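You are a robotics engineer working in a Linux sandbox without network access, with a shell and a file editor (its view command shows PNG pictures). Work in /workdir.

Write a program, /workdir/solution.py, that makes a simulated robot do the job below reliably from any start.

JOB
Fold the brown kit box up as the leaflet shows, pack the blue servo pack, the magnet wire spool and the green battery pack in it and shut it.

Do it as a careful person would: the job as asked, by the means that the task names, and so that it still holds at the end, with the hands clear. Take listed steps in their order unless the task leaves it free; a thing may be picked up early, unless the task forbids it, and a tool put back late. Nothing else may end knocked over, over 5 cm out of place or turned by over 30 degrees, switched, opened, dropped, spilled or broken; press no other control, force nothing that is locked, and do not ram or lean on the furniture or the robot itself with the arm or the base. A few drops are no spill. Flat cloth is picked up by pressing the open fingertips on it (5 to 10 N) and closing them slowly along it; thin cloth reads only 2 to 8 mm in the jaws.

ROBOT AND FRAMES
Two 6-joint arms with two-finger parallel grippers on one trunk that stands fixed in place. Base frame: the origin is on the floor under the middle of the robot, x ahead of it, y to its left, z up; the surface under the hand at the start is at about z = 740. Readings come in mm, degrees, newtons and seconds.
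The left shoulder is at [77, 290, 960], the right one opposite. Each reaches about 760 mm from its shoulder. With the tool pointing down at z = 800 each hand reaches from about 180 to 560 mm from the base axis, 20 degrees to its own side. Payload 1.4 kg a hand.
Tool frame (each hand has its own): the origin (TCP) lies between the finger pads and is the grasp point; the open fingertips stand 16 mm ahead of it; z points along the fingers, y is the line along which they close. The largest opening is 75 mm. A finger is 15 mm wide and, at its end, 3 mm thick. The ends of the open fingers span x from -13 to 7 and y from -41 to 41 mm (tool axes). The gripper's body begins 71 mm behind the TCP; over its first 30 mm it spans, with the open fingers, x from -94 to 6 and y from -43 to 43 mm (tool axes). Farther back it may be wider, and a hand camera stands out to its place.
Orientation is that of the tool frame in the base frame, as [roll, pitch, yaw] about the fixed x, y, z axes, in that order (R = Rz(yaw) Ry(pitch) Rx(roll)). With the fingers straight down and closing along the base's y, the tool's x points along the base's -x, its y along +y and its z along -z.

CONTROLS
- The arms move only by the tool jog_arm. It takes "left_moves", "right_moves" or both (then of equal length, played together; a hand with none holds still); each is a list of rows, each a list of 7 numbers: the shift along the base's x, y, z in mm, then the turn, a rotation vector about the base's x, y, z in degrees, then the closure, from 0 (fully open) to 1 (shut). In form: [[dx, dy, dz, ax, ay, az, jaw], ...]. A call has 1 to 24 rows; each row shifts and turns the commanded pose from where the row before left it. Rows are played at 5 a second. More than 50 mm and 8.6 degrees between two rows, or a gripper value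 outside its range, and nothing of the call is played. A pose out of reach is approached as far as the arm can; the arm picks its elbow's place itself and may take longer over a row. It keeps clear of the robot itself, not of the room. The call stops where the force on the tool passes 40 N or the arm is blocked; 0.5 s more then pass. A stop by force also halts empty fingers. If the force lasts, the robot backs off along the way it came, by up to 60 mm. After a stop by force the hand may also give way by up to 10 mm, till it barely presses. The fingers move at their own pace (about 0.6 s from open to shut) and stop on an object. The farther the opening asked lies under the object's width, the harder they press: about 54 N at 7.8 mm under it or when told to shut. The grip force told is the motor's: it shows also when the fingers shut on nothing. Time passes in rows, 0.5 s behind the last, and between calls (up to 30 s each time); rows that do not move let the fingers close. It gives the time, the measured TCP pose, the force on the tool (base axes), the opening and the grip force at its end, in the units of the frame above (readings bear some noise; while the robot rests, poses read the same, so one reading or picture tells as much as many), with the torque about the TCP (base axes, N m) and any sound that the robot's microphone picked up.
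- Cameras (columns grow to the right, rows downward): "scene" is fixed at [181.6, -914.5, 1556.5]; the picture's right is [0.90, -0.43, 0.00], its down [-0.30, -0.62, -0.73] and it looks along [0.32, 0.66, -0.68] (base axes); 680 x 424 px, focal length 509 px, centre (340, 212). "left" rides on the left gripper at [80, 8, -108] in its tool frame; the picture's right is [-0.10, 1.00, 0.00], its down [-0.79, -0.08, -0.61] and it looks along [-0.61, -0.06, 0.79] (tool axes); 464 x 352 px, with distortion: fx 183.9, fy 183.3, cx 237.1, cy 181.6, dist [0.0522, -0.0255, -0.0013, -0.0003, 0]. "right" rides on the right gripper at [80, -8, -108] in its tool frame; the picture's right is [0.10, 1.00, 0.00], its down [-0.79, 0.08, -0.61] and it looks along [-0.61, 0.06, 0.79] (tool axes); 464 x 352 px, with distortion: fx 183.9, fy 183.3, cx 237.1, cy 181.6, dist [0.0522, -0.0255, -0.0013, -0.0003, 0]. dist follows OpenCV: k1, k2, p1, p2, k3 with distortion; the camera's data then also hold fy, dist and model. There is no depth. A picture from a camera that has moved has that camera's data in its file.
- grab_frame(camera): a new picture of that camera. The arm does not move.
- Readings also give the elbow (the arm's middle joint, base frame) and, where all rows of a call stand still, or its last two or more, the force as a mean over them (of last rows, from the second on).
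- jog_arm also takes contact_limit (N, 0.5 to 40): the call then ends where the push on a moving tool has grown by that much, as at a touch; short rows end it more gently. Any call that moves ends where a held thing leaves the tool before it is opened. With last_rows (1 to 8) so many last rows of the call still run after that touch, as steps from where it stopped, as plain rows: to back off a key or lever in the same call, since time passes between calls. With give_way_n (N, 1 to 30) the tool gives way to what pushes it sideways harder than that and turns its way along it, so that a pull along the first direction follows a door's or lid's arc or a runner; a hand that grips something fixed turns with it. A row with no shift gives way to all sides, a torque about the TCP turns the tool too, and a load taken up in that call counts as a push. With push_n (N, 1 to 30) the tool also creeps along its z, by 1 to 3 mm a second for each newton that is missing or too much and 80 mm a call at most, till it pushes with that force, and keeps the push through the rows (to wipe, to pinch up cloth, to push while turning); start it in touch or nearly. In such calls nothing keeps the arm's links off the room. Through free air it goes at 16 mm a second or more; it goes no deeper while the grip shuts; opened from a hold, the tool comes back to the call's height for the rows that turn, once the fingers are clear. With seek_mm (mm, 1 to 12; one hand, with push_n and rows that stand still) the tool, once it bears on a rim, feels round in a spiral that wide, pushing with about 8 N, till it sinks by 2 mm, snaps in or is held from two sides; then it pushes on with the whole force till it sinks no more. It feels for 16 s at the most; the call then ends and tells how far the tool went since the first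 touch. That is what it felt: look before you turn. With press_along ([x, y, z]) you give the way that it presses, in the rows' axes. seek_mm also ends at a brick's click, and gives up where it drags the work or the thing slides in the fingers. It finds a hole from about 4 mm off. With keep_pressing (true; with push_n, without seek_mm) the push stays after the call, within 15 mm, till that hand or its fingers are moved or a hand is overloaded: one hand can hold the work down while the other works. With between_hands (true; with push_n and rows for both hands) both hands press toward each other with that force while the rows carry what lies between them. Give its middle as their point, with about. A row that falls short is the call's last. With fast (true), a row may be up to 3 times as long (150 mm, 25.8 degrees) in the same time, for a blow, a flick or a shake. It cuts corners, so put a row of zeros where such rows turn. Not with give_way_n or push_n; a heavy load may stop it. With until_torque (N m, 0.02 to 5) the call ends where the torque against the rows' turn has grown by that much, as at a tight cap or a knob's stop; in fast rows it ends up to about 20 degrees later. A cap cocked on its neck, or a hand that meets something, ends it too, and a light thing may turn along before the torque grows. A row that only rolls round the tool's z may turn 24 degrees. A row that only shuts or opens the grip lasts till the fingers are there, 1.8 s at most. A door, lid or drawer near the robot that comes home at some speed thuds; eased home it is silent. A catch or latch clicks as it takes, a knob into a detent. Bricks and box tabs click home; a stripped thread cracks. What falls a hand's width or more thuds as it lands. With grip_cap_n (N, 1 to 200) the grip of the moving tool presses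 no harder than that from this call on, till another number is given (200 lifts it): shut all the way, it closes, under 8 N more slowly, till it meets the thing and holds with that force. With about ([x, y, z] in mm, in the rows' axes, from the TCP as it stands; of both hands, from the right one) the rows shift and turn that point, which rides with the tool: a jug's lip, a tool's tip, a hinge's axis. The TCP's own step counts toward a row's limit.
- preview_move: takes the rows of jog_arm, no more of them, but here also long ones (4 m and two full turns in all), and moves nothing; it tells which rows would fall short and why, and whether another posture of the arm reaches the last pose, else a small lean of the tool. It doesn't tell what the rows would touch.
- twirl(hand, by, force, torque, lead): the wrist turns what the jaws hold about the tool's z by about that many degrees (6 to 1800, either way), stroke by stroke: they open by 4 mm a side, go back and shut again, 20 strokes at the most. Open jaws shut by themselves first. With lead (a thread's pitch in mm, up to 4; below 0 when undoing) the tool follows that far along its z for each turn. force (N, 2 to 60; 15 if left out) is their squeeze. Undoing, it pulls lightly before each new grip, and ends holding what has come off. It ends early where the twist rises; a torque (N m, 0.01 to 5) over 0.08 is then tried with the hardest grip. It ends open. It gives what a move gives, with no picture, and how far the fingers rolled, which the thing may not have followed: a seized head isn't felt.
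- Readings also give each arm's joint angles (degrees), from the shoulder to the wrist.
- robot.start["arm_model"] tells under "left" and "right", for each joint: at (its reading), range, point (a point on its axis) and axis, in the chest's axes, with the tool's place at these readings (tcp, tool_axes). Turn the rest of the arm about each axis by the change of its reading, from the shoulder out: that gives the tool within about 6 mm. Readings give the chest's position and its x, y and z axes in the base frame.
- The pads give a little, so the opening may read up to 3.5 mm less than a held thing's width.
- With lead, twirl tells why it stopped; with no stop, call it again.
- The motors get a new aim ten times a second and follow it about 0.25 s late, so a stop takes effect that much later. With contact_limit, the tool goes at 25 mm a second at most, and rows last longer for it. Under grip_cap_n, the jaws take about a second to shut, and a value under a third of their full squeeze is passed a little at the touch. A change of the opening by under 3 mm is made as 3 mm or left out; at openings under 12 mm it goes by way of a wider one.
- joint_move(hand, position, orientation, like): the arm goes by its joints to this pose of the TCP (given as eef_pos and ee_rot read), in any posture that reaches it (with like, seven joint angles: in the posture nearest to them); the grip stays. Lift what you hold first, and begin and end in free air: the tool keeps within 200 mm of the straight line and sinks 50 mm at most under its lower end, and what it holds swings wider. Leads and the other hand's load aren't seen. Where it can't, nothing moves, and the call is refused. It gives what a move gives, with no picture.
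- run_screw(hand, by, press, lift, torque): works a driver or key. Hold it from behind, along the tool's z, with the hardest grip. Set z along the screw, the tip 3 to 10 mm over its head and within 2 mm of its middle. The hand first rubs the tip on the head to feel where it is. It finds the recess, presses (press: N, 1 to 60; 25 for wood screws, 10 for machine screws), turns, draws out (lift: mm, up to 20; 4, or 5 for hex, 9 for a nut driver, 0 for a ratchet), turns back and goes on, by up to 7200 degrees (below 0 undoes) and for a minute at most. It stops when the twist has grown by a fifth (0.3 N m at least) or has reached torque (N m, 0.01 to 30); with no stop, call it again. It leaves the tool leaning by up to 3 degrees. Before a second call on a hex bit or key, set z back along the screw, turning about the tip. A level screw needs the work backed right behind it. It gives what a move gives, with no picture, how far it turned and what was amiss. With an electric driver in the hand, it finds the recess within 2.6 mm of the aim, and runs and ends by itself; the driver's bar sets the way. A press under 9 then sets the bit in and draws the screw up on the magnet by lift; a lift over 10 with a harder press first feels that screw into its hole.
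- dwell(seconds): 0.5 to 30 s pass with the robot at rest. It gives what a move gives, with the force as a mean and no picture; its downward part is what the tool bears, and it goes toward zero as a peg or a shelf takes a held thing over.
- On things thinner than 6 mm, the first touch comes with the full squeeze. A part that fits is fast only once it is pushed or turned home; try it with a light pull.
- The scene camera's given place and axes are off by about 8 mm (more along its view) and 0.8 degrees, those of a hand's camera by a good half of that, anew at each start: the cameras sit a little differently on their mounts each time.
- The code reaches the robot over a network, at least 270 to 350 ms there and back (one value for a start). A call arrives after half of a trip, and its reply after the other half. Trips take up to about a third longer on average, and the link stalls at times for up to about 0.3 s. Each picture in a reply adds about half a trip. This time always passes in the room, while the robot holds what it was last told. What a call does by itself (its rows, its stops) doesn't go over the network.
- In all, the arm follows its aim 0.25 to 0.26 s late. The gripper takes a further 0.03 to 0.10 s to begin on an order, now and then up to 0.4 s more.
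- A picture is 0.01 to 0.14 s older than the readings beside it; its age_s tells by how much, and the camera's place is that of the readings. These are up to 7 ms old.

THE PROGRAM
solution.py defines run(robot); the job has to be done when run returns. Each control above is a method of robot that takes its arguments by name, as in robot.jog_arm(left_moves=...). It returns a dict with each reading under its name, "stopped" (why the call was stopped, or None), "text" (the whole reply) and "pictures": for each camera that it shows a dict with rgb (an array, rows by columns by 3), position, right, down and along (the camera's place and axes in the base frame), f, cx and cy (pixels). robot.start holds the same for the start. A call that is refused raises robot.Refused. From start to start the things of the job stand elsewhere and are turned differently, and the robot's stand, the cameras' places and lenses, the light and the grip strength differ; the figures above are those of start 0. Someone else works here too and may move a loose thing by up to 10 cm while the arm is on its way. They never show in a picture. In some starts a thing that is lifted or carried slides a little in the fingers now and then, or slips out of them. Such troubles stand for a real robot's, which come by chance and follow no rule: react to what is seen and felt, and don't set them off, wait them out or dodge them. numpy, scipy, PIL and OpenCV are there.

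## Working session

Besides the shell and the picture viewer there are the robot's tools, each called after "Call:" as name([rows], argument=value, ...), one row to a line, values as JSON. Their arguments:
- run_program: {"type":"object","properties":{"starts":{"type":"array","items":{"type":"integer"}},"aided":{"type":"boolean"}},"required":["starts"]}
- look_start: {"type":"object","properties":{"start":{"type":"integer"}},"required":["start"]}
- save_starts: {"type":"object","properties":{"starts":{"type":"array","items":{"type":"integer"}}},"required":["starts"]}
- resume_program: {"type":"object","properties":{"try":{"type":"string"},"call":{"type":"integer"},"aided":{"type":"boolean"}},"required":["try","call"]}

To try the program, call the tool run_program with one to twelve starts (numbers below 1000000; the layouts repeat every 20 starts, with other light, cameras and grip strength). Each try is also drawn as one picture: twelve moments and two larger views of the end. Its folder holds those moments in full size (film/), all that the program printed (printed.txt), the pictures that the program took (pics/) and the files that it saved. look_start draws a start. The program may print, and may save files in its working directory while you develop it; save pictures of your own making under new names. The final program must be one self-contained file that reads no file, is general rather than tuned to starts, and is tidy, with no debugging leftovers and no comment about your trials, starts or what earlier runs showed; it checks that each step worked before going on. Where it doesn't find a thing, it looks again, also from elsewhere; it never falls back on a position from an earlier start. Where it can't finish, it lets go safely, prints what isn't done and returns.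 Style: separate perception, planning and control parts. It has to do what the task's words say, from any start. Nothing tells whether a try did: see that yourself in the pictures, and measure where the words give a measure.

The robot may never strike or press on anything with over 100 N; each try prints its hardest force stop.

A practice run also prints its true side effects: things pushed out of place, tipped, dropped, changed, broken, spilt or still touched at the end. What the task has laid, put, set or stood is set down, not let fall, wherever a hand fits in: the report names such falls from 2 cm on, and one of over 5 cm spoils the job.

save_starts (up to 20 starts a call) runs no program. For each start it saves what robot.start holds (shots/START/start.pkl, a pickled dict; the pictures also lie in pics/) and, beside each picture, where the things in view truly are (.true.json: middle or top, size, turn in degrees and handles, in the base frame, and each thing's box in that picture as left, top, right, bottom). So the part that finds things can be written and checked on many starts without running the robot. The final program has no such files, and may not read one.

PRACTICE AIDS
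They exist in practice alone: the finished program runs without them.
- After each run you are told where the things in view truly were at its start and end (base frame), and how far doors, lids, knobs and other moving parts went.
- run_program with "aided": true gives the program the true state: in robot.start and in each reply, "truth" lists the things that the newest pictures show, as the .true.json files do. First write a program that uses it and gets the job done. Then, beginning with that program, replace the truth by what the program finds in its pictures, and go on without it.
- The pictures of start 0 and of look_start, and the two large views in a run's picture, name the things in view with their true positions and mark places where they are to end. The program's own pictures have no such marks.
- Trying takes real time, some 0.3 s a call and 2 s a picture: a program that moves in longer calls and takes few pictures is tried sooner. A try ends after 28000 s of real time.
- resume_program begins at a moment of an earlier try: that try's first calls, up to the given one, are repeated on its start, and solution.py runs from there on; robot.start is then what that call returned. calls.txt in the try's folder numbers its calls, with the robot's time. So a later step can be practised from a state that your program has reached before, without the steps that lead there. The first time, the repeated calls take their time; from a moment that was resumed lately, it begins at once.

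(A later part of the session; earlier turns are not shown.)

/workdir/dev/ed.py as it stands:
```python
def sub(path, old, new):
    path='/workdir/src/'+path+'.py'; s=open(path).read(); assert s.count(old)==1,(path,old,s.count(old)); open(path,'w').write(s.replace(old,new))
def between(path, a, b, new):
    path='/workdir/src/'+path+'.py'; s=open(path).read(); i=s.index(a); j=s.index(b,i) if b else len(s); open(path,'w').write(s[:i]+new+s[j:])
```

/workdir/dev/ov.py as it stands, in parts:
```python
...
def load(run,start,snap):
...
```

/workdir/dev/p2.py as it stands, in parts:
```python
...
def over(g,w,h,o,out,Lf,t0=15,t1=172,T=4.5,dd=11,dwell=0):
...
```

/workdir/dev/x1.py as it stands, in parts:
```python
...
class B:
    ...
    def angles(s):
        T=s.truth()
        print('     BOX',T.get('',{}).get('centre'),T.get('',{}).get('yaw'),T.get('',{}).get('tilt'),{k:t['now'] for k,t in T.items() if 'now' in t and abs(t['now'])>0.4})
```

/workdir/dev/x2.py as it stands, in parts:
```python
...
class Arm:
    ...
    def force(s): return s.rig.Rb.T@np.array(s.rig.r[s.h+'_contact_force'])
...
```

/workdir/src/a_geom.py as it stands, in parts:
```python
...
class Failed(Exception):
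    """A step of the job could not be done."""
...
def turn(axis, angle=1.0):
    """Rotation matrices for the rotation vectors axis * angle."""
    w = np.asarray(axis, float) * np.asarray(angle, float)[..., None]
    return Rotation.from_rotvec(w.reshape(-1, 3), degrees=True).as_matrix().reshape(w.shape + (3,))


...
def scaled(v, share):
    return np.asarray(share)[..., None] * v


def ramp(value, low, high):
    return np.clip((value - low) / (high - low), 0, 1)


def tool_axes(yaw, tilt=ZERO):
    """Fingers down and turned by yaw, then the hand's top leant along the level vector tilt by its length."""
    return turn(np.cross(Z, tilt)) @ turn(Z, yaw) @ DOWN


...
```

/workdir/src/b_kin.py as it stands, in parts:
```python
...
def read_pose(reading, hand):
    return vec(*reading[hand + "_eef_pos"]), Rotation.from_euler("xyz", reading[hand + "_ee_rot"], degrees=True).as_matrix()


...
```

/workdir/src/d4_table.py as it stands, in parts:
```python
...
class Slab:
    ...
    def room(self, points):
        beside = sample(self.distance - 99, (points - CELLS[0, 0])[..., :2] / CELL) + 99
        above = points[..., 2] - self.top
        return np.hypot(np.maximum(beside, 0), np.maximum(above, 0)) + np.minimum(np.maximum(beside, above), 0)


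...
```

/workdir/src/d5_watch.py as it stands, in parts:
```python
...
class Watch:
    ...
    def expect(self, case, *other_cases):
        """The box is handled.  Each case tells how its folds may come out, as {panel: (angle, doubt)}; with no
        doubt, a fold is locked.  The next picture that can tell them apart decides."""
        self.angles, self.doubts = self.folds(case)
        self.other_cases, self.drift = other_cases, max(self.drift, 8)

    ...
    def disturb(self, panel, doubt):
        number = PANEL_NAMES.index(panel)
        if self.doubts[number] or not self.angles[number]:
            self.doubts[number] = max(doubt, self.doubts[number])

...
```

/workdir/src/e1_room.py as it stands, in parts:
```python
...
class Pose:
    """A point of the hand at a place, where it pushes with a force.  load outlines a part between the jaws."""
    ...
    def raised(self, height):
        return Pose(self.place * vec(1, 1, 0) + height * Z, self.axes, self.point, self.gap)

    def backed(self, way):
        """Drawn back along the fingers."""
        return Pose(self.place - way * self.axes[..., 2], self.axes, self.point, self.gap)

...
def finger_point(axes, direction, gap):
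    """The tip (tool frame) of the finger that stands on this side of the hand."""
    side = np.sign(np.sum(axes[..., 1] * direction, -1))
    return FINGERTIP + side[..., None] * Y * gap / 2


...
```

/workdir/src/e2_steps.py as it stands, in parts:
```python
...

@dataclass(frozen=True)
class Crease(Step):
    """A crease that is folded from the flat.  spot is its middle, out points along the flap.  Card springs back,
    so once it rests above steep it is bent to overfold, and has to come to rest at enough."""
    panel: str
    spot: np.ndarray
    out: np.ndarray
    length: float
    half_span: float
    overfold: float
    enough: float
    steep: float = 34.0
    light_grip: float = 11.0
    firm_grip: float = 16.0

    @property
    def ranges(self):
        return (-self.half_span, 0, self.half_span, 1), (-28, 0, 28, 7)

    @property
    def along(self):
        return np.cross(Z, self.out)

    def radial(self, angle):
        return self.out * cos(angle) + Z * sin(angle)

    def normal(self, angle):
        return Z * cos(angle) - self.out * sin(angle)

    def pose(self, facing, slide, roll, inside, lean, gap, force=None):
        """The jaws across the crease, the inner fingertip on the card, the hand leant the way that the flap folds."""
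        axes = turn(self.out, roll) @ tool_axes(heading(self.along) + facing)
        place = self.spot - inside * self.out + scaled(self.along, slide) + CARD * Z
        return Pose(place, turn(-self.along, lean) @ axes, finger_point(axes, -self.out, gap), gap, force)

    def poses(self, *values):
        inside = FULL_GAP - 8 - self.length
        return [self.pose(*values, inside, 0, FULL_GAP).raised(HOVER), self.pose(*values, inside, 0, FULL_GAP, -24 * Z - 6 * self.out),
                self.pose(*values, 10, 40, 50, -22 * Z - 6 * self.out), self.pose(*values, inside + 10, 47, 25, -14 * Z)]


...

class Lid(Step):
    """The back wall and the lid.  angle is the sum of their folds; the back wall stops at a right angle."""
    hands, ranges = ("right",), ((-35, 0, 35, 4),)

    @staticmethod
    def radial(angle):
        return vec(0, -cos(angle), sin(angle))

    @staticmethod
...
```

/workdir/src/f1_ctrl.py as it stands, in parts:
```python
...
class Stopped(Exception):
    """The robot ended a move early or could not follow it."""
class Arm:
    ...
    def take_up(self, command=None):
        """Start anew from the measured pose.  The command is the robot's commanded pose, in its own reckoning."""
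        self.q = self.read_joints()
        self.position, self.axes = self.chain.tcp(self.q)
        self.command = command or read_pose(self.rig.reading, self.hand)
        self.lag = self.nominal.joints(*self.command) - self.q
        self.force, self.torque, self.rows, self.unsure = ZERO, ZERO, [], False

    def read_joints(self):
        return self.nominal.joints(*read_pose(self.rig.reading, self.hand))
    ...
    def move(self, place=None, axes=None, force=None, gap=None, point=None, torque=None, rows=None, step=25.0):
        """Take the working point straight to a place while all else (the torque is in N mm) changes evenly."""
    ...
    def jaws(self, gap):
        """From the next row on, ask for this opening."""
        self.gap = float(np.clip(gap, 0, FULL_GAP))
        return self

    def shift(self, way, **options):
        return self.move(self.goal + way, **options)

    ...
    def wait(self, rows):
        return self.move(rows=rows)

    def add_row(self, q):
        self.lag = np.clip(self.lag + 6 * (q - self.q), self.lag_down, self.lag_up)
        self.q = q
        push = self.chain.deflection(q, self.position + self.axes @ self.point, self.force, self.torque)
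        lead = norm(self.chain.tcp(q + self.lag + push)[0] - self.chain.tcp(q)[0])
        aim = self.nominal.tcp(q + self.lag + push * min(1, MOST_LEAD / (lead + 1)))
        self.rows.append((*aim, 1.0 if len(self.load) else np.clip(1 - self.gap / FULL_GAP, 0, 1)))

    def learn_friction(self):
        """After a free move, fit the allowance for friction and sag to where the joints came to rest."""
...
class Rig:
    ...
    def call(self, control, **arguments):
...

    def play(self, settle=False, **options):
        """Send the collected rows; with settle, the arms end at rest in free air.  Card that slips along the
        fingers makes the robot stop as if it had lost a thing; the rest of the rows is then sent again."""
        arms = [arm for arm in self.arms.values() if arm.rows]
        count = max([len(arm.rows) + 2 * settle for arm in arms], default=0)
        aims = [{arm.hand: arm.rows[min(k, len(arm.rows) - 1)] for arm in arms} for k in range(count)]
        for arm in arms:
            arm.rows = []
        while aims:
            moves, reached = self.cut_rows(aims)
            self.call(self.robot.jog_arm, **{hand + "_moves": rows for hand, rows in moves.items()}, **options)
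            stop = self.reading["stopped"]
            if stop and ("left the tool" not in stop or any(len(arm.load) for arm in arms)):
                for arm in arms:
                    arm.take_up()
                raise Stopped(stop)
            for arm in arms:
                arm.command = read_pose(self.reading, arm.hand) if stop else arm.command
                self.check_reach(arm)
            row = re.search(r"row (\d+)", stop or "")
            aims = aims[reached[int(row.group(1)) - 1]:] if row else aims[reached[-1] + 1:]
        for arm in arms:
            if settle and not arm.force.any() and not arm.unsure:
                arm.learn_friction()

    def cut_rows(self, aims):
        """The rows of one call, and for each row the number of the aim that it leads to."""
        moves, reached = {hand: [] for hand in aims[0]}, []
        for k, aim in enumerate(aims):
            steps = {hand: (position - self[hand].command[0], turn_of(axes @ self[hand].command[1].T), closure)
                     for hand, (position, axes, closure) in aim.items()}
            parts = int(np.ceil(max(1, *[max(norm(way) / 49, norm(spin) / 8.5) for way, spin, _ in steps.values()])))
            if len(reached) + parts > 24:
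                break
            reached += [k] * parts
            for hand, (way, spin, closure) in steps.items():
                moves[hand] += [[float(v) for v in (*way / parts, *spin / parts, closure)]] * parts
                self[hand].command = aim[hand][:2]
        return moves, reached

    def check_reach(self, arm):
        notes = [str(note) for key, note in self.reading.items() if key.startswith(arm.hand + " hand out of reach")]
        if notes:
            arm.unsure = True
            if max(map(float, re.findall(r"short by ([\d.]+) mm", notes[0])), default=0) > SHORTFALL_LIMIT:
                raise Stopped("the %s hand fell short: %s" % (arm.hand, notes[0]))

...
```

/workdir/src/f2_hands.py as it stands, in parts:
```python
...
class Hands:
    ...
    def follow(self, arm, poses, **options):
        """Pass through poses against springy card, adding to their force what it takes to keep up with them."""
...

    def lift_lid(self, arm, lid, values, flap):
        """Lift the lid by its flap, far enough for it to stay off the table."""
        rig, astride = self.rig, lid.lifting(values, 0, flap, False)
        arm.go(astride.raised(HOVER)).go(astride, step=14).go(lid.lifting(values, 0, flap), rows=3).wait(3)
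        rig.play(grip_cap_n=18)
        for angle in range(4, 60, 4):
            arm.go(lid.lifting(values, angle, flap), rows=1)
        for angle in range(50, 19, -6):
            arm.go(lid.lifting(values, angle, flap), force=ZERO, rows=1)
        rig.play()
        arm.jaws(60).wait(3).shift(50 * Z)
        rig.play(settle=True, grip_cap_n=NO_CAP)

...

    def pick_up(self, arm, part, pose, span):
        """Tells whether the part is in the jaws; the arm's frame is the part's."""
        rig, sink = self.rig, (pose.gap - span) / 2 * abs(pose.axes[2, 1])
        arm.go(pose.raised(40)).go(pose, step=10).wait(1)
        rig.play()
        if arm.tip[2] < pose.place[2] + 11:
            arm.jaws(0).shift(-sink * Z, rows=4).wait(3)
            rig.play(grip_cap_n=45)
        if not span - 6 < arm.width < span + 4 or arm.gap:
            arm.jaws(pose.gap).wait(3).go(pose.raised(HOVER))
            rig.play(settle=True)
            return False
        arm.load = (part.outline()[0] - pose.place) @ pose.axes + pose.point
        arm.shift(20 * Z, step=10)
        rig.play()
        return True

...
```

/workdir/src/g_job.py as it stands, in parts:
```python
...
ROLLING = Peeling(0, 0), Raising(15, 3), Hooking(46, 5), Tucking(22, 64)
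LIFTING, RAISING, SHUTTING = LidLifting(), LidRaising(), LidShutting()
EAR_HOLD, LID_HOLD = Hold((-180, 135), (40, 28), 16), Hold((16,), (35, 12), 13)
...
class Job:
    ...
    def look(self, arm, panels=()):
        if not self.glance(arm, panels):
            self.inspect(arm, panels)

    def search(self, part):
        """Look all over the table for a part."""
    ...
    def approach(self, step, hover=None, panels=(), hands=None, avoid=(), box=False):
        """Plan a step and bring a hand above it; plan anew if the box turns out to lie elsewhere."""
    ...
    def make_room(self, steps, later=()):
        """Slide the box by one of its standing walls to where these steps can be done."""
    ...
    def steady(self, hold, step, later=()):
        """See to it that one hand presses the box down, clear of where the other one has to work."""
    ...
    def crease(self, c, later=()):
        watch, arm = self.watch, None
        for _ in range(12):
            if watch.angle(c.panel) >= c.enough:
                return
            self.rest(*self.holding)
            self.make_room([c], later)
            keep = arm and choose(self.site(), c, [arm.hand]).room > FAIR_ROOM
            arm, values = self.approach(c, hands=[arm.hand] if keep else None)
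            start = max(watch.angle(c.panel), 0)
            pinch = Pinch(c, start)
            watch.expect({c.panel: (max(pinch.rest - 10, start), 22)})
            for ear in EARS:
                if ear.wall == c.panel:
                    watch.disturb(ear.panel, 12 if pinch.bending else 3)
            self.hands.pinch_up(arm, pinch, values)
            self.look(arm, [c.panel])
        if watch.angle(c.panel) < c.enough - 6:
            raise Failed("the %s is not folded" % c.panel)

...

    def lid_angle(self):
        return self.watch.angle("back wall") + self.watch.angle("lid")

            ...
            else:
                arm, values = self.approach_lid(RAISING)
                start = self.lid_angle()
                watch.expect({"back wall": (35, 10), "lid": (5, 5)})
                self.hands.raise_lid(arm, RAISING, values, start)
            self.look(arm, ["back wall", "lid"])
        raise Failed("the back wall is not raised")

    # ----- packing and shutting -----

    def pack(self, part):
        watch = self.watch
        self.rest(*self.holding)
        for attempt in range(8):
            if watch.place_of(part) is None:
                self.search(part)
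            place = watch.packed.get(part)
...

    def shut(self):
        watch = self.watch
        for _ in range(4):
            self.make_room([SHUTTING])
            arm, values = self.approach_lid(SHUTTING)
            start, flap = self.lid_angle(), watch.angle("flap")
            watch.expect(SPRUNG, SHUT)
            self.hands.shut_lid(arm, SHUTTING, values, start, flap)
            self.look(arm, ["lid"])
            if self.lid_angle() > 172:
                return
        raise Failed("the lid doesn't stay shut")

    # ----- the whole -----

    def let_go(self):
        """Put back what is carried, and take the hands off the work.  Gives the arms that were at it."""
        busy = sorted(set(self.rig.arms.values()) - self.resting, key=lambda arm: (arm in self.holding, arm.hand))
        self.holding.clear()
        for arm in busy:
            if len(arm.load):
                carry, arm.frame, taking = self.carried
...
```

```bash
cd /workdir; ls -d runs/058*; grep -v "^.* see" runs/058_start*/out.txt | cut -d: -f2- | tail -42 | cut -c1-170; sed -n 1,60p dev/rp.py | head -30
```

```text
runs/058_start15
r [  0. -35.] room-15
8 90.0 r g[-35.  -82.7 164.1] e[-1.3  3.1  1.9] F[-2.7 -2.4 -0.7] w75 [82,9,47,95,91] B(343,-10,741)-6/0 fla
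9 132.0 r g[-35.   -6.6 128. ] e[-1.4  1.3  2. ] F[-3.4 -4.1  0.3] w72 [90,40,48,95,91] B(343,-10,741)-6/0 fla
10 134 48 r g[-35.   51.1 151. ] e[-1.3 -4.3  0.7] F[2.  2.2 1.2] w69 [90,40,59,95,91] B(343,-10,741)-6/0 fla
12 140 60 r g[-35.   60.7 131.1] e[-2.5 -2.2 -1.4] F[-2.7 -2.9 -0.1] w69 [90,45,74,95,91] B(343,-10,741)-7/0 fla
13 146 76 r g[-35.   64.6 108.4] e[-2.3 -4.5 -1. ] F[-3.2 -4.2  1.5] w63 [90,52,89,95,91] B(343,-10,741)-7/0 fla
15 152 88 r g[-35.   65.4  88.8] e[-1.9 -6.  -0.8] F[-4.  -4.2  1.2] w59 [90,60,98,95,91] B(343,-10,741)-7/0 fla
16 156 98 r g[-35.   62.9  75.7] e[-1.5 -8.5  5.8] F[-2.2 -2.7  1.6] w53 [87,65,106,95,91] B(343,-10,741)-7/0 fla
17 159 102 r g[-35.   61.8  68. ] e[ -2.3 -12.5  10.4] F[-1.  -2.3  1.2] w50 [84,70,111,95,91] B(343,-10,741)-7/0 fla
19 162 104 r g[-35.   61.   65.7] e[ -2.9 -16.4   5.3] F[3.  4.7 1.9] w47 [86,75,118,95,90] B(341,-14,741)-6/0 fla
20 166 102 r g[-35.   62.4  64.2] e[ -3.  -18.4   9.9] F[3.4 5.5 5.6] w45 [85,75,122,95,90] B(341,-15,741)-6/0 fla
21 170 r g[-35.   22.8  69.1] e[ -4.6 -15.1  -3.1] F[ 2.6  2.7 -0.2] w60 [89,82,94,95,90] B(340,-15,741)-6/0 fla
22 180 r g[-35.   24.5  51.9] e[-5.2 -9.8 -4.6] F[ 0.7 -1.1  4.8] w60 [90,92,88,95,90] B(340,-15,741)-6/0 wt=
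23 pressed r g[-35.   24.5  51.9] e[-5.5 -9.6 -4.9] F[-0.2 -2.9  7.8] w60 [90,92,88,95,90] B(340,-15,741)-6/0 wt=
25 off r g[-35.   24.5  63.9] e[-1.4 -3.4 -1.3] F[ 0.4 -0.4 -1.9] w60 [87,92,88,95,90] B(340,-15,741)-6/0 wt=
26 off r g[-35.   24.5  93.9] e[-0.3  0.4  2.6] F[-0.7  0.4 -1.4] w60 [87,92,88,95,90] B(340,-15,741)-6/0 wt=
29 end [87,?,88,?,?] B(340,-15,741)-6/0 bw=
31 end [87,?,88,?,?] B(340,-15,741)-6/0 bw=
end None
"""rp.py RUN START a b [panels]: per call, the calibrated fingertip in the true box frame;  rp.py RUN START pics i j k: contact sheet"""
import sys; sys.path.insert(0,'/workdir/dev')
from data import *
d=glob.glob('/workdir/runs/%03d_start%s'%(int(sys.argv[1]),sys.argv[2]))[0]; log=pickle.load(open(d+'/log.pkl','rb'))
SHORT=dict(zip(PANEL_NAMES,'floor fw wt iw bw lid flap fs ffe fbe fwg ns nfe nbe nwg'.split()))
base=0
if os.path.exists(d+'/base.txt'): base=int(open(d+'/base.txt').read())
if sys.argv[3]=='pics':
    ims=[]
    for i in map(int,sys.argv[4:]):
        k,kw,r=log[i-base]; cam,data=list(r['pictures'].items())[0]; im=np.asarray(data['rgb'],np.uint8)[...,::-1]
        im=im[::-1,::-1].copy() if cam!='scene' else cv2.resize(im[60:320,70:413],(464,352)); cv2.putText(im,'%d %s'%(i,cam),(4,18),0,.55,(0,255,255),2); ims.append(im)
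    grid(ims,min(3,len(ims))); sys.exit()
sn=sorted(glob.glob(d+'/snap_*.pkl')); off={h:pickle.load(open(sn[0],'rb'))['cams'][h][0] for h in HANDS} if sn else pickle.load(open(d+'/off.pkl','rb'))
a,b=map(int,sys.argv[3:5]); W=sys.argv[5].split(',') if sys.argv[5:] else []; T={}
for i,(k,kw,r) in enumerate(log):
    seen={tname(t['name']):t for t in r.get('truth',[])}; T.update(seen)
    if not a<=i+base<=b: continue
    f=T['floor']; f=Frame(vec(*f['centre'][:2],740),wrap(f['yaw']+180)); s='%d %s'%(i+base,k[:4]+' '+kw.get('camera',''))
    for h in HANDS:
        if kw.get(h+'_moves'):
            q=Chain(h).joints(*read_pose(r,h)); p,ax=Chain(h,off[h]).tcp(q); A=f.axes.T@ax
            w=r[h+'_gripper_width']; s+='%s n%d %s%s z%s w%.0f/%.0f G%.0f F%s'%(h[0],len(kw[h+'_moves']),f.from_base(p+ax@(FINGERTIP-w/2*Y)).round(0),f.from_base(p+ax@(FINGERTIP+w/2*Y)).round(0),np.degrees(np.arcsin(A[:2,2])).round(0),w,75*(1-kw[h+'_moves'][-1][6]),r[h+'_finger_force'],(f.axes.T@vec(*r[h+'_contact_force'])).round(0))
    if k=='jog_arm': print(re.sub(r'\[ ','[',re.sub(' +',' ',s.replace('jog_','').replace('. ',' ').replace('.]',']'))),'(%.0f,%.0f,%.0f)'%(*f.origin[:2],f.yaw),*['%s=%.0f'%(SHORT[n],t['now']) for n,t in seen.items() if SHORT.get(n) in W and 'now' in t],r.get('heard') or '',(r.get('stopped') or '')[11:60])
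```

```bash
cd /workdir; cat src/d2_fit.py | sed -n 1,184p
```

```text
# =====================================================================================================
# Perception: the box in a picture
# =====================================================================================================

KNOWN = 4.0    # a fold that is known to within this many degrees helps to place the box
ALL_PANELS = list(range(len(PANELS)))


class Edges:
    """The rim points of a shape that a camera sees.  Those with no card behind them make the outline."""

    def __init__(self, picture, eye, shape, panels):
        keep = np.isin(RIMS.panel, panels) & ((RIMS.crease == 0) | (np.abs(shape.angles[RIMS.crease]) > 25))
        panel, flat, crease, slot, end = RIMS.panel[keep], RIMS.place[keep], RIMS.crease[keep] > 0, RIMS.slot[keep], RIMS.slot_end[keep]
        axes, middle = shape.axes[panel], shape.place(panel, flat)
        outward, along = apply(axes, RIMS.normal[keep]), apply(axes, RIMS.along[keep])
        across = np.cross(along, middle - eye.place)
        across *= (np.sign((across * outward).sum(-1)) / norm(across))[:, None]
        slant = (across * axes[..., 2]).sum(-1)
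        face = np.sign(slant)[:, None] * CARD / 2 * Z
        behind = shape.first_hit(eye.place, shape.place(panel, flat + face) + 4 * across, panel)
        outline = (behind > 1000) & ~slot & ~end
        hidden = shape.first_hit(eye.place, middle, panel) < np.where(crease, -5, -1)
        flat = flat + face * outline[:, None]
        points = shape.place(panel, flat)
        pixels = picture.project(eye, points)
        run, aside = (picture.project(eye, points + way) - pixels for way in (along, across))
        normal = run[:, ::-1] * vec(1, -1) / np.maximum(norm(run), 1e-6)[:, None]
        scale = (aside * normal).sum(-1)
        band = 1.2 + CARD / 2 * np.abs(scale) * np.where(slot, 1, np.abs(slant) * ~crease)
        weight = np.minimum(norm(run), 1) * np.select([end, outline | slot, crease], [2.5, 1, 0.3], 0.7)
        keep = ~hidden & (outline | crease | slot | end | (behind > 6))
        self.panel, self.flat, self.points, self.across, self.pixels, self.normal, self.band, self.weight, self.outline, self.slot, self.end = (
            values[keep] for values in (panel, flat, points, across, pixels, normal * np.sign(scale)[:, None], band, weight, outline, slot, end))

    def profiles(self, picture, offsets):
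        """How well the picture shows each edge at these offsets (-1 to 1), and whether that place can be seen."""
        def at(image, beside):
            return sample(image, self.pixels[:, None] + self.normal[:, None] * (offsets + beside)[..., None])

        band, outline, slot, end = (values[:, None] for values in (self.band, self.outline, self.slot, self.end))
        border = np.maximum(at(picture.card, -1.5) - at(picture.card, 1.5),
                            (at(picture.table, 1.5) - at(picture.table, -1.5)) * at(picture.card, -2 * band))
        before, on, after = (at(picture.light, way * band) for way in (-1, 0, 1))
        on_card = np.minimum(at(picture.card, -band - 1), at(picture.card, band + 1))
        line = np.tanh((np.abs(before - on) + np.abs(after - on)) / 0.3) * on_card
        gap = np.maximum(1 - at(picture.card, 0), np.tanh(np.abs(on - (before + after) / 2) / 0.2)) * on_card
        fit = np.select([end, outline, slot], [border, border - 0.5 * at(picture.table, -3), gap],
                        line - 0.5 * (at(picture.table, -band - 2) + at(picture.table, band + 2)))
        return fit, at(picture.clear, 0)

    def evidence(self, picture):
        fit, seen = self.profiles(picture, vec(-1, 0, 1))
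        return ((fit.max(1) - 0.3) * seen[:, 1]) @ self.weight


def pose_play(eye, slide, spin, shift, tilt, pivot=None):
    """The twists of a camera that a slid box and a camera that is off its given pose can make, one per column."""
    lever = -(eye.place if pivot is None else pivot)
    return np.column_stack([np.r_[slide * X, ZERO], np.r_[slide * Y, ZERO], np.r_[ZERO, spin * Z]]
                           + [np.r_[shift * axis, ZERO] for axis in (X, Y, Z)]
                           + [np.r_[np.cross(np.radians(tilt) * axis, lever), tilt * axis] for axis in (X, Y, Z)])


@dataclass
class Sighting:
    """The camera's pose in the box frame and the folds, how far they are in doubt, and how much of the outline
    was found where it belongs."""
    eye: Eye
    play: np.ndarray
    angles: np.ndarray
    doubts: np.ndarray
    support: float = 0.0
    match: float = 0.0
    evidence: float = 0.0

    @property
    def good(self):
        return self.match > 0.6 and self.support > 12

    def doubt_at(self, point):
        """How far a point that is fixed to the camera may be off on the table."""
        return norm((self.play[:3].T + np.cross(np.radians(self.play[3:].T), point))[:, :2].ravel())


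class BoxFit:
    """Fits an expected sighting to a picture.  The unknowns count in units of their doubt: first the columns
    of the camera's play, then the folds."""

    def __init__(self, picture, expected):
        self.picture, self.expected = picture, expected
        self.free = np.flatnonzero(expected.doubts > 0.2)
        self.twists = expected.play.shape[1]
        self.loose = [k for k in self.free if expected.doubts[k] > KNOWN]
        self.steady = sorted(set(ALL_PANELS) - {k for number in self.loose for k in carried_by(number)})
        self.start = np.zeros(self.twists + len(self.free))

    def eye(self, values):
        return self.expected.eye.moved(values[..., :self.twists] @ self.expected.play.T)

    def shape(self, values):
        angles = self.expected.angles.copy()
        angles[self.free] += self.expected.doubts[self.free] * values[self.twists:]
        return Shape(angles)

    def edges(self, values, panels=ALL_PANELS):
        return Edges(self.picture, self.eye(values), self.shape(values), panels)

    def slopes(self, values, edges):
        """How far each edge moves in the picture for a unit of each unknown."""
        moved = [self.picture.project(self.eye(step), self.shape(step).place(edges.panel, edges.flat))
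                 for step in values + 0.02 * np.eye(len(values))]
        return ((moved - edges.pixels) * edges.normal).sum(-1).T / 0.02

    def align(self, values, panels, count):
        """The likeliest camera pose for the outline, found by sampling ever more narrowly."""
        picture, edges = self.picture, self.edges(values, panels)
        points, across, weight = (column[edges.outline][::2] for column in (edges.points, edges.across, edges.weight))
        side = (picture.card - 0.5 * picture.table - 0.5 * (1 - picture.card)) * picture.clear
        random = np.random.default_rng(0)
        draws = np.vstack([values[:self.twists], 1.3 * random.normal(size=(count, self.twists))])
        for spread, margin in ((0.5, 14), (0.3, 10), (0.18, 7), (0.1, 5), (0.06, 4), (0.035, 3), (0, 2.5)):
            eyes = self.eye(draws)
            inside, outside = (sample(side, picture.project(eyes, points + way * margin * across)) for way in (-1, 1))
            merit = (np.minimum(inside, 0.3) - np.maximum(outside, -0.3) + np.maximum(inside, 0) * np.maximum(-outside, 0)) @ weight
            best = draws[np.argsort(0.3 * (draws ** 2).sum(-1) - merit)[:count // 40]]
            draws = best[random.integers(len(best), size=count // 2) // 2] + spread * random.normal(size=(count // 2, self.twists))
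            draws = np.vstack([best, draws])
        return np.r_[best[0], values[self.twists:]]

    def find_folds(self, values):
        """Search each loose fold through its range, from the floor outward."""
        values = values.copy()
        for number in self.loose:
            later = {k for other in self.loose if other > number for k in carried_by(other)}
            panels = [k for k in carried_by(number) if k not in later]
            index = self.twists + list(self.free).index(number)
            steps = np.arange(-2.6, 2.6, 2 / self.expected.doubts[number])
            merits = [self.edges(np.where(np.arange(len(values)) == index, step, values), panels).evidence(self.picture) for step in steps]
            values[index] = steps[np.argmax(merits - 0.5 * steps ** 2)]
        return values

    def polish(self, values, panels, reaches):
        """Draw the edges onto the nearest ones in the picture."""
        for reach in reaches:
            edges = self.edges(values, panels)
            offsets = np.arange(-reach, reach + 0.1, 0.5)
            fit, seen = edges.profiles(self.picture, offsets)
            peak = (np.maximum(fit, 0) * seen * np.exp(-0.5 * (offsets / reach) ** 2)) ** 6
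            peak *= np.abs(offsets - offsets[peak.argmax(1), None]) <= 2
            offset = peak @ offsets / (peak.sum(1) + 1e-12)
            found = (fit * seen).max(1) > 0.35
            slopes, change = self.slopes(values, edges), 0 * values
            for _ in range(4):
                weight = 0.3 * edges.weight * found / (1 + ((slopes @ change - offset) / (reach / 2.5)) ** 2)
                change = np.linalg.solve(slopes.T @ (weight[:, None] * slopes) + np.eye(len(values)), slopes.T @ (weight * offset) - values)
            values = values + change
        return values

    def sighting(self, values, foreseen=False):
        """What is known at these values; if foreseen, what would be known with all edges found."""
        edges = self.edges(values)
        fit, seen = edges.profiles(self.picture, vec(-1.5, -0.75, 0, 0.75, 1.5))
        due = edges.weight * (seen.min(1) > 0.9)
        found = due * (foreseen | (fit.max(1) > 0.35))
        slopes = self.slopes(values, edges)
        spread = np.linalg.inv(slopes.T @ (0.1 * found[:, None] * slopes) + np.eye(len(values)))
        doubts = self.expected.doubts.copy()
        doubts[self.free] *= np.sqrt(np.diag(spread)[self.twists:])
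        play = self.expected.play @ np.linalg.cholesky(spread[:self.twists, :self.twists])
        support = found @ edges.outline
        return Sighting(self.eye(values), play, self.shape(values).angles, doubts, support, support / max(due @ edges.outline, 1),
                        edges.evidence(self.picture))

    def solve(self, count=600):
        """Try several ways to begin, and keep the fit that explains the picture best."""
        starts = [self.polish(self.align(self.start, self.steady, count), self.steady, (5, 3))]
        if self.loose:
            guess = self.find_folds(self.start)
            starts += [self.align(self.start, ALL_PANELS, count), self.align(guess, ALL_PANELS, count), self.polish(guess, ALL_PANELS, (7, 5))]
        fits = [self.polish(self.find_folds(values), ALL_PANELS, (5, 4, 3, 2.5)) for values in starts]
        return self.sighting(max(fits, key=lambda values: self.edges(values).evidence(self.picture) - 0.5 * values @ values))
```

```bash
cd /workdir; sed -n 1,200p src/d4_table.py | sed -n 1,60p; cat > /tmp/e1.py <<'EOF'
exec(open('/workdir/dev/ed.py').read())
sub('f1_ctrl','''        self.force, self.torque, self.rows, self.unsure = ZERO, ZERO, [], False
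''','''        self.force, self.torque, self.rows, self.unsure = ZERO, ZERO, [], False
        self.aim = (*self.command, self.closure)
''')
sub('f1_ctrl','''    @property
    def felt(self):''','''    @property
    def closure(self):
        return 1.0 if len(self.load) else np.clip(1 - self.gap / FULL_GAP, 0, 1)

    @property
    def felt(self):''')
sub('f1_ctrl','''        aim = self.nominal.tcp(q + self.lag + push * min(1, MOST_LEAD / (lead + 1)))
        self.rows.append((*aim, 1.0 if len(self.load) else np.clip(1 - self.gap / FULL_GAP, 0, 1)))
''','''        self.aim = (*self.nominal.tcp(q + self.lag + push * min(1, MOST_LEAD / (lead + 1))), self.closure)
        self.rows.append(self.aim)
''')
between('f1_ctrl','    def play(self','    def cut_rows','''    def play(self, settle=False, **options):
        """Send the collected rows; with settle, the arms end at rest in free air."""
        arms = [arm for arm in self.arms.values() if arm.rows]
        count = max([len(arm.rows) + 2 * settle for arm in arms], default=0)
        aims = [{arm.hand: arm.rows[min(k, len(arm.rows) - 1)] for arm in arms} for k in range(count)]
        for arm in arms:
            arm.rows = []
        while aims:
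            moves, reached = self.cut_rows(aims)
            self.call(self.robot.jog_arm, **{hand + "_moves": rows for hand, rows in moves.items()}, **options)
            aims = self.after_stop(aims, reached) if self.reading["stopped"] else aims[reached[-1] + 1:]
            for arm in arms:
                self.check_reach(arm)
        for arm in arms:
            if settle and not arm.force.any() and not arm.unsure:
                arm.learn_friction()

    def after_stop(self, aims, reached):
        """A stop sets the commands of both arms back to where they stand.  Card that slips along the fingers makes
        the robot stop as if it had lost a thing; for that case, this gives the aims that are still to be sent."""
        stop = self.reading["stopped"]
        if "left the tool" not in stop or any(len(arm.load) for arm in self.arms.values()):
            for arm in self.arms.values():
                arm.take_up()
            raise Stopped(stop)
        for arm in self.arms.values():
            arm.command = read_pose(self.reading, arm.hand)
        row = re.search(r"row (\\d+)", stop)
        standing = {hand: arm.aim for hand, arm in self.arms.items()}
        return [{**standing, **aim} for aim in aims[reached[int(row.group(1)) - 1 if row else -1]:]]

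''')
EOF
python /tmp/e1.py; grep -h "left the tool" -r runs/071_start12/calls.txt | head -5; python - <<'EOF'
import pickle
log=pickle.load(open('/workdir/runs/071_start12/log.pkl','rb'))
import collections
print(collections.Counter(str(r.get('stopped'))[:150] for k,kw,r in log))
EOF
```

```text
# =====================================================================================================
# Perception: the parts, and what else stands on the table
# =====================================================================================================

CELL = 4.0
CELLS = np.stack(np.meshgrid(np.arange(80, 860, CELL), np.arange(-600, 600, CELL), [TABLE_Z]), -1)[:, :, 0]
CLUTTER_HEIGHT = 65.0
PART_FOUND = 0.55


def find_part(picture, eye, part):
    """The frame of the part's likeliest place in a picture, and how well it fits there (1 at best)."""
    way, low, high = part.hue
    colour = (ramp(picture.hue @ way, low, high) * ramp(np.abs(picture.hue @ vec(way[1], -way[0])), 0.45, 0.3)).astype(np.float32)
    height, (places, normals) = part.size[2], part.outline()

    def merit(values):
        def at(image, points):
            return sample(image, picture.project(eye, points))

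        spin, centre = turn(Z, values[:, 2])[:, None], (values * vec(1, 1, 0) + TABLE_Z * Z)[:, None]
        foot, out = centre + apply(spin, places), apply(spin, normals)
        faces = ((eye.place - foot) * out).sum(-1) > 0
        rim = foot - part.bevel * out + scaled(Z, np.where(faces, 1, height - part.bevel))
        seen = at(picture.clear, rim)
        if part.round:
            top = foot + height * Z
            band = (at(colour, foot - 2 * out + 7 * Z) - at(colour, foot + 3 * out)) * faces
            hub = np.tanh((at(picture.light, top - 12 * out) - at(picture.light, centre + height * Z)) / 0.7)
            fit = 0.7 * band + 0.45 * hub + 0.2 * (at(picture.table, top - 3 * out) - at(colour, top - 3 * out))
        else:
            fit = sum(at(colour, rim - margin * out) - at(colour, rim + margin * out) for margin in (2, 5)) / 2
        return (fit * seen).sum(-1) / np.maximum(seen.sum(-1), 0.7 * len(places))

    coloured = sample(colour, picture.project(eye, CELLS + height / 2 * Z)) > 0.5
    _, _, stats, centres = cv2.connectedComponentsWithStats(coloured.astype(np.uint8))
    blobs = [CELLS[0, 0] + CELL * vec(*centre, 0) for centre, area in zip(centres, stats[:, 4] * CELL ** 2) if 100 < area < 9000]
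    finds = [search(merit, (x - 28, y - 28, -100), (x + 28, y + 28, 100), 320, 6) for x, y, _ in blobs]
    (x, y, yaw), fit = max(finds, key=lambda find: find[1], default=(ZERO, 0.0))
    return Frame(vec(x, y, TABLE_Z), yaw), fit


def patch(points, margin=0):
    """The cells that the hull of some points covers."""
    mask = np.zeros(CELLS.shape[:2], np.uint8)
    corners = np.round((points - CELLS[0, 0])[:, :2] / CELL).astype(np.int32)
    cv2.fillConvexPoly(mask, cv2.convexHull(corners), 1)
    return cv2.dilate(mask, disc(margin)) > 0


def disc(radius):
    return cv2.getStructuringElement(cv2.MORPH_ELLIPSE, (2 * round(radius / CELL) + 1,) * 2)


class Slab:
    """Something that stands on some cells of the table, up to a height."""

    def __init__(self, cells, top):
Counter({'None': 336, 'stopped in row 2 (left hand): the held thing left the tool; the commanded pose is now the measured one': 3, 'stopped in row 4 (right hand): the held thing left the tool; the commanded pose is now the measured one': 2, 'stopped in row 9 (left hand): the held thing left the tool; the commanded pose is now the measured one': 1, 'stopped in row 1 (left hand): the held thing left the tool; the commanded pose is now the measured one': 1, 'stopped in row 24 (right hand): the held thing left the tool; the commanded pose is now the measured one': 1, 'stopped in row 6 (right hand): the held thing left the tool; the commanded pose is now the measured one': 1, 'stopped in row 7 (right hand): the held thing left the tool; the commanded pose is now the measured one': 1})
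```

```bash
cd /workdir; cp -r src old/src_c16a; cat > /tmp/e2.py <<'EOF'
exec(open('/workdir/dev/ed.py').read())
between('e2_steps','class Lid(Step):','@dataclass(frozen=True)\nclass Hold','''@dataclass(frozen=True)
class Lid(Step):
    """A stroke on the back wall, the lid and its flap, which rest at these angles.  The angle of a pose is the sum of
    the first two folds; the back wall stops at a right angle."""
    wall: float
    lid: float
    flap: float
    hands, ranges = ("right",), ((-35, 0, 35, 4),)

    @property
    def start(self):
        return self.wall + self.lid

    @staticmethod
    def radial(angle):
        return vec(0, -cos(angle), sin(angle))

    @staticmethod
    def normal(angle):
        return vec(0, sin(angle), cos(angle))

    def corner(self, angle):
        """The flap's crease.  The lid's own crease takes more of the turn once it has been bent."""
        wall = min(self.wall + np.interp(self.lid, (8, 30), (0.86, 0.64)) * (angle - self.start), 90)
        return vec(0, -74.5, CARD / 2) + 49.2 * self.radial(wall) + 139 * self.radial(angle)

    @staticmethod
    def hand(values, tip, side, lean, gap, force=None):
        """With the tip of its finger on this side along y at a place; for side 0, with the middle between the tips."""
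        facing, slide = values
        axes = turn(-X, lean) @ tool_axes(facing)
        return Pose(tip + scaled(X, slide), axes, finger_point(axes, side * Y, gap), gap, force)


class LidLifting(Lid):
    """The creased flap is taken between the jaws.  The hand stays upright until the flap is, too."""

    def pose(self, values, angle, gap=0.0):
        slope = angle + self.flap
        tip = self.corner(angle) + 16 * self.radial(slope) - 12 * max(cos(slope), 0) * Y
        force = (self.normal(angle) + 3 * self.radial(angle)) * (angle > self.start)
        return self.hand(values, tip, 0, np.clip(slope - 90, 0, 24), gap, force)

    def astride(self, values):
        return self.pose(values, self.start, 28 + 24 * cos(self.start + self.flap))

    def poses(self, *values):
        return [self.astride(values).raised(HOVER), self.pose(values, self.start), self.pose(values, 62)]


class LidRaising(Lid):
    """The flap comes between the open jaws, and the hind finger pushes the lid until the back wall is square."""
    end = 104.0

    def pose(self, values, angle, clear=0.0):
        slope = max(angle, 52)
        tip = self.corner(angle) - 25 * self.radial(slope) - (CARD / 2 + clear) * self.normal(slope)
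        lean = np.interp(angle, (52, 110), (-38, -32))
        return self.hand(values, np.maximum(tip, (0, -np.inf, 3)), -1, lean, FULL_GAP, 1.5 * self.normal(angle) * (clear == 0))

    def ready(self, values):
        return self.pose(values, self.start - 3, 13)

    def path(self, values):
        return [self.pose(values, angle) for angle in np.arange(self.end, self.start, -5)[::-1]]

    def poses(self, *values):
        return [self.ready(values).backed(65), self.ready(values), self.pose(values, self.end)]


class LidShutting(LidRaising):
    """The shut fingers push the lid over.  They slide down along it, which presses the box on the table.  Then one of
    them holds the lid, and the other one bends the flap and leads it in behind the front wall."""
    end = 138.0

    def pose(self, values, angle, clear=0.0, gap=0.0):
        slope, overlap = max(angle, 70), np.interp(angle, (55, 120), (16, 46))
        tip = self.corner(angle) - overlap * self.radial(slope) - (CARD + clear) * self.normal(slope)
        lean = np.interp(angle, (70, self.end), (-38, -44))
        return self.hand(values, tip, -1, lean, gap, 1.5 * self.normal(angle) * (clear == 0))

    def tucking(self, values, angle):
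        """A fingertip on each side of the flap's crease.  The back wall is drawn back a little to make room."""
        flap = np.interp(angle, (self.end, 150, 158, 162), (self.flap, 78, 93, 95))
        corner = self.corner(angle) - 10 * ramp(angle, 146, 160) * Y
        fore = corner + 27 * self.radial(angle + flap) - CARD / 2 * self.normal(angle + flap)
        _, ahead, below = (fore - (corner - 46 * self.radial(angle) - CARD / 2 * self.normal(angle))) * vec(1, 1, -1)
        return self.hand(values, fore, 1, np.degrees(np.arctan2(below, ahead)), np.hypot(ahead, below), -2 * Z)

    def pressing(self, values, angle, force):
        tip = self.corner(angle) - 40 * self.radial(angle) - CARD / 2 * self.normal(angle)
        return self.hand(values, tip, -1, -8, 60, -force * Z)

    def poses(self, *values):
        return [self.ready(values).backed(65), self.ready(values), self.pose(values, 105), self.pose(values, self.end, gap=68),
                self.tucking(values, 168), self.pressing(values, 180, 10)]


''')
between('f2_hands','    def lift_lid','    def pick_up','''    def lift_lid(self, arm, stroke, values):
        """Lift the lid by its flap, far enough for it to stay off the table."""
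        rig, astride = self.rig, stroke.astride(values)
        arm.go(astride.raised(HOVER)).go(astride, step=14).go(stroke.pose(values, stroke.start), rows=3).wait(3)
        rig.play(grip_cap_n=18)
        for angle in np.arange(stroke.start + 4, 66, 4):
            arm.go(stroke.pose(values, angle), rows=1)
        for angle in range(58, 21, -6):
            arm.go(stroke.pose(values, angle), force=ZERO, rows=1)
        rig.play()
        arm.jaws(60).wait(3).shift(50 * Z)
        rig.play(settle=True, grip_cap_n=NO_CAP)

    def push_lid(self, arm, stroke, values):
        behind = stroke.ready(values)
        arm.go(behind.backed(60)).go(behind)
        for pose in stroke.path(values):
            arm.go(pose, rows=1)
        self.rig.play(grip_cap_n=NO_CAP)

    def release_lid(self, arm, stroke, values, end):
        """Let the lid come back slowly from where it was pushed to."""
        for angle in np.arange(stroke.end, end, -7):
            arm.go(stroke.pose(values, angle), force=ZERO)
        arm.go(stroke.pose(values, end, 15)).go(stroke.pose(values, end, 15).backed(70))
        self.rig.play(settle=True)

    def raise_lid(self, arm, stroke, values):
        self.push_lid(arm, stroke, values)
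        self.release_lid(arm, stroke, values, 48)

    def shut_lid(self, arm, stroke, values):
        """Tells whether the flap was led in and the lid pressed home."""
        rig = self.rig
        self.push_lid(arm, stroke, values)
        arm.go(stroke.pose(values, stroke.end, gap=68), rows=6).go(stroke.tucking(values, stroke.end), rows=3)
        self.follow(arm, [stroke.tucking(values, angle) for angle in (142, 146, 150, 154, 158, 161, 164, 167, 169)])
        _, ahead, height = arm.tip
        if ahead > 70 or height > 68:
            arm.go(stroke.tucking(values, 150), rows=4).go(stroke.tucking(values, stroke.end), rows=4)
            self.release_lid(arm, stroke, values, 90)
            return False
        arm.go(stroke.pressing(values, 173, 4), rows=5).go(stroke.pressing(values, 180, 5), rows=4).wait(2)
        rig.play()
        arm.move(force=Y - 10 * Z).wait(3)
        rig.play()
        arm.move(force=ZERO).shift(12 * Z).shift(70 * Z)
        rig.play(settle=True)
        return True

''')
sub('g_job','LIFTING, RAISING, SHUTTING = LidLifting(), LidRaising(), LidShutting()','LID_FOLDS = "back wall", "lid", "flap"\nLIFTING, RAISING, SHUTTING = LidLifting(0, 0, 44), LidRaising(15, 3, 44), LidShutting(36, 4, 44)')
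between('g_job','    def lid_angle','    # ----- packing','''    def lid_stroke(self, kind):
        return kind(*map(self.watch.angle, LID_FOLDS))

    def raise_back_wall(self):
        watch = self.watch
        for _ in range(5):
            start = self.lid_stroke(Lid).start
            if start > 33:
                return self.make_room([SHUTTING])
            self.make_room([LIFTING, RAISING] if start < 8 else [RAISING], [SHUTTING])
            self.steady(LID_HOLD, RAISING, [LIFTING] * (start < 8))
            if start < 8:
                arm, values = self.approach(self.lid_stroke(LidLifting), panels=["flap"])
                stroke = self.lid_stroke(LidLifting)
                watch.expect({"back wall": (15, 9), "lid": (4, 4), "flap": (44, 8)})
                self.hands.lift_lid(arm, stroke, values)
            else:
                arm, values = self.approach(self.lid_stroke(LidRaising), panels=LID_FOLDS[:2])
                stroke = self.lid_stroke(LidRaising)
                watch.expect({"back wall": (35, 10), "lid": (5, 5), "flap": (stroke.flap, 5)})
                self.hands.raise_lid(arm, stroke, values)
            self.look(arm, LID_FOLDS[:2])
        raise Failed("the back wall is not raised")

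''')
between('g_job','    def shut(self)','    # ----- the whole','''    def shut(self):
        watch = self.watch
        for _ in range(4):
            self.make_room([SHUTTING])
            arm, values = self.approach(self.lid_stroke(LidShutting), panels=LID_FOLDS[:2])
            stroke = self.lid_stroke(LidShutting)
            watch.expect(SPRUNG)
            if self.hands.shut_lid(arm, stroke, values):
                watch.expect(SPRUNG, SHUT)
            self.look(arm, ["lid"])
            if self.lid_stroke(Lid).start > 172:
                return
        raise Failed("the lid doesn't stay shut")

''')
sub('g_job','''            for ear in EARS:
                if ear.wall == c.panel:
                    watch.disturb(ear.panel, 12 if pinch.bending else 3)
''','''            for ear in EARS:
                if ear.wall == c.panel:
                    watch.disturb(ear.panel, 12 if pinch.bending else 3)
            if c in WINGS:
                watch.disturb(FLAP.panel, 5)
''')
EOF
python /tmp/e2.py; sed -n 58,93p src/d4_table.py; grep -n "wing\|PINCH\|flap" runs/071_start12/out.txt | sed -n 1,60p | cut -c1-150
```

```text
    """Something that stands on some cells of the table, up to a height."""

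    def __init__(self, cells, top):
        outside, inside = (cv2.distanceTransform(mask.astype(np.uint8), cv2.DIST_L2, 5) for mask in (~cells, cells))
        self.distance, self.top = np.minimum(CELL * (outside - inside + cells - 0.5), 999).astype(np.float32), TABLE_Z + top

    def room(self, points):
        beside = sample(self.distance - 99, (points - CELLS[0, 0])[..., :2] / CELL) + 99
        above = points[..., 2] - self.top
        return np.hypot(np.maximum(beside, 0), np.maximum(above, 0)) + np.minimum(np.maximum(beside, above), 0)


def box_slabs(frame, angles, panels=ALL_PANELS):
    """The standing panels, in layers."""
    points = Shape(angles).rim_points()
    slabs = []
    for low, high in zip((12, 60, 90, 120, 150), (60, 90, 120, 150, 300)):
        layers = [points[(RIMS.panel == number) & (points[:, 2] > low)] for number in panels]
        layers = [layer for layer in layers if len(layer)]
        if layers:
            top = min(np.vstack(layers)[:, 2].max(), high)
            slabs.append(Slab(np.any([patch(frame.to_base(layer), 4) for layer in layers], 0), top))
    return slabs


def find_clutter(views, frame, parts):
    """All cells but those of the free stretch of table round the blank.  views are pictures with their eyes."""
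    blank = Shape(np.zeros(len(PANELS))).rim_points()
    blank = np.any([patch(frame.to_base(blank[RIMS.panel == number]), 8) for number in ALL_PANELS], 0)
    free = [blank] + [patch(place.origin[None], 56) for place in parts]
    for picture, eye in views:
        steep = norm(CELLS - eye.place) < 2.6 * (eye.place[2] - TABLE_Z)
        free.append(steep & (sample(picture.table * picture.clear, picture.project(eye, CELLS)) > 0.6))
    free = cv2.morphologyEx(np.any(free, 0).astype(np.uint8), cv2.MORPH_CLOSE, disc(4))
    labels = cv2.connectedComponents(cv2.morphologyEx(free, cv2.MORPH_OPEN, disc(20)))[1]
    return Slab(labels != np.bincount(labels[blank]).argmax(), CLUTTER_HEIGHT)
20:250/593 PINCH_UP flap r 0 -0 0 room 24
22:255/605  see r m1.00/85 (349,92,-1) z+1 T(359,100,0) flap 1/0(10)
23:257/609  see r m0.99/85 (350,96,-1) z-1 T(359,100,0) flap 2/0(5)
24:259/612  see r m1.00/58 (351,93,-1) z-1 T(359,100,0) flap 2/0(4)
25:261/617  see r m1.00/76 (346,94,-1) z-1 T(359,100,0) flap 0/0(4)
27:263/621 PINCH_UP flap r 0 1 0 room 24
29:268/632  see r m1.00/86 (350,104,-1) z+2 T(359,112,1) flap 3/1(9)
30:270/637  see r m1.00/83 (351,107,-0) z-1 T(359,112,1) flap 3/1(5)
31:272/639  see r m1.00/60 (351,105,-1) z-1 T(359,112,1) flap 3/1(4)
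32:274/644  see r m1.00/65 (347,106,-0) z-1 T(359,112,1) flap 1/1(4)
34:276/648 PINCH_UP flap r 0 -1 2 room 24
36:281/660  see r m1.00/86 (353,113,0) z+1 T(362,121,2) flap 2/0(9)
37:283/664  see r m1.00/81 (353,117,0) z-0 T(362,121,2) flap 2/0(5)
38:285/667  see r m1.00/60 (353,115,0) z+0 T(362,121,2) flap 2/0(4)
40:287/672 PINCH_UP flap r 0 -3 4 room 24
42:293/686  see r m1.00/83 (350,114,1) z+2 T(359,122,2) flap 15/18(6)
43:295/689  see r m0.99/112 (347,115,1) z-1 T(359,122,2) flap 16/18(4)
44:297/692  see r m1.00/66 (347,116,1) z+0 T(359,122,2) flap 16/18(3)
46:299/696 PINCH_UP flap r 0 -5 3 room 24
48:305/710  see r m1.00/77 (345,138,4) z+2 T(353,146,5) flap 23/26(4)
49:307/713  see r m0.99/111 (342,141,4) z-0 T(353,146,5) flap 23/26(3)
51:309/716 PINCH_UP flap r 0 -17 6 room 24
53:315/730  see r m1.00/75 (339,166,6) z+2 T(345,172,7) flap 28/32(4)
55:317/732 PINCH_UP flap r 0 -19 10 room 24
57:323/746  see r m1.00/75 (331,195,8) z+2 T(336,200,10) flap 30/33(3)
59:325/749 PINCH_UP flap r 0 -14 16 room 23
61:331/763  see r m1.00/66 (322,221,10) z+3 T(326,226,12) flap 32/34(3)
63:333/766 PINCH_UP flap r 0 -7 20 room 22
65:339/779  see r m1.00/66 (318,231,11) z+3 T(321,235,13) flap 38/41(3)
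67:342/788 PINCH_UP near wing l 0 -7 10 room 24
73:353/810 PINCH_UP near wing l 0 -5 9 room 24
78:365/836 PINCH_UP near wing l 0 -6 9 room 24
82:372/850 PINCH_UP near wing l 0 -5 10 room 24
86:381/871 PINCH_UP far wing l 180 12 7 room 19
91:390/891 PINCH_UP far wing l 180 13 6 room 19
93:395/903  see l m0.78/58 (315,231,11) z+1 T(321,233,12) flap 40/33(2) fwg 56/58(2) nwg 111/97(2)
94:397/907  see l m0.77/52 (315,231,11) z+1 T(321,233,12) flap 40/33(2) nwg 111/97(2)
95:397/907 PINCH_UP far wing l 180 12 8 room 19
97:404/925  see l m0.81/68 (317,229,11) z+1 T(323,232,12) flap 40/31(2) fwg 100/98(2) nwg 111/97(2)
105:415/956  see r m0.89/95 (279,34,24) z+4 T(290,43,25) flap 38/31(2) nwg 111/97(2)
107:416/968     r g[  -0. -285.   11.] e[ 2. -2. 15.] F[-1. -1.  4.] w14/0 flap=35 iw=92 fw=89 wt=88 fbe=83 fwg=98 nwg=97
108:417/972     r g[  -0. -267.   76.] e[ 6.  8. 12.] F[-0.  1.  1.] w2/0 flap=69 iw=92 fw=89 wt=88 lid=3 fbe=83 fwg=98 nwg=97
109:418/975     r g[  -0. -267.  126.] e[ 4.  1. -3.] F[ 0.  0. -3.] w60/60 iw=92 fw=89 wt=88 flap=41 fbe=83 bw=6 nbe=84
111:421/978  see r m0.91/93 (281,40,22) z-0 T(289,44,23) flap 32/41(2) nwg 110/97(2)
113:422/985     r g[  -0. -286.   10.] e[-7. 17. 14.] F[-1.  2.  8.] w3/0 flap=83 iw=92 fw=89 wt=88 lid=-2 fwg=97 fbe=83 nwg=97
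114:423/990     r g[  -0. -269.   75.] e[-4. 11.  9.] F[ 0.  3. -0.] w2/0 flap=68 iw=92 fw=89 wt=88 lid=3 fbe=84 fwg=97 nwg=97
115:424/992     r g[  -0. -269.  125.] e[ 3.  0. -1.] F[-0. -1. -3.] w60/60 iw=92 fw=89 wt=88 flap=43 fbe=84 bw=10 nwg=97
116:425/992  see r m0.95/102 (281,37,22) z+0 T(290,43,23) bw 7/10(2) lid 7/-0(3) flap 34/43(2) nwg 109/97(2)
117:427/996  see r m0.72/91 (277,43,23) z+1 T(291,43,23) lid 8/-0(2) flap 34/43(2) nwg 109/97(2)
119:428/1003     r g[-10. -41. 159.] e[13. -7. -3.] F[-5. -3. -0.] w75/75 flap=43 iw=92 fw=89 wt=88 lid=18 nwg=97 fbe=90 bw=90 fwg=97
120:429/1007     r g[ -10. -246.  162.] e[ 8. -6. -2.] F[-6.  3. -2.] w75/75 flap=43 iw=92 fw=89 wt=88 fbe=85 lid=4 nwg=97 bw=38
121:430/1007  see r m0.67/83 (276,55,20) z+2 T(291,43,23) bw 34/38(3) lid 7/4(4) flap 34/43(2) nwg 109/97(2)
122:432/1013  see r m0.59/40 NONE T(292,43,23) lid 7/4(4) flap 34/43(2) nwg 109/97(2)
124:436/1023  see r m0.74/107 (285,52,22) z+3 T(292,43,23) lid 13(3) flap 34/43(2) nwg 108/97(2)
128:444/1048  see l m0.96/121 (299,0,22) z+4 T(309,5,23) flap 34/43(2)
132:447/1056     l g[1. 0. 4.] e[ 3. -2. -1.] F[0. 1. 2.] w68/68 flap=43 nwg=97 lid=4 fbe=85 fwg=97 iw=92 fw=89
133:448/1058     l g[1. 0. 4.] e[ 3. -0. -1.] F[ 0. -1.  4.] w43/0 flap=43 nwg=97 lid=4 fbe=85 fwg=97 iw=92 fw=89
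134:449/1059     l g[ 1.  0. 24.] e[ 2. -4. -6.] F[-0. -0. -4.] w43/0 flap=43 nwg=97 lid=4 fbe=85 fwg=97 iw=92 fw=89
136:453/1066  see l m0.96/119 (299,-1,22) z+1 T(309,5,23) flap 34/43(2)
145:461/1090     r g[-0.  1.  5.] e[-9. 21. 66.] F[ 3. -5.  0.] w72/72 fwg=97 fbe=85 lid=3 bw=35 flap=43 wt=87 fw=89 nbe=86 iw=92
```

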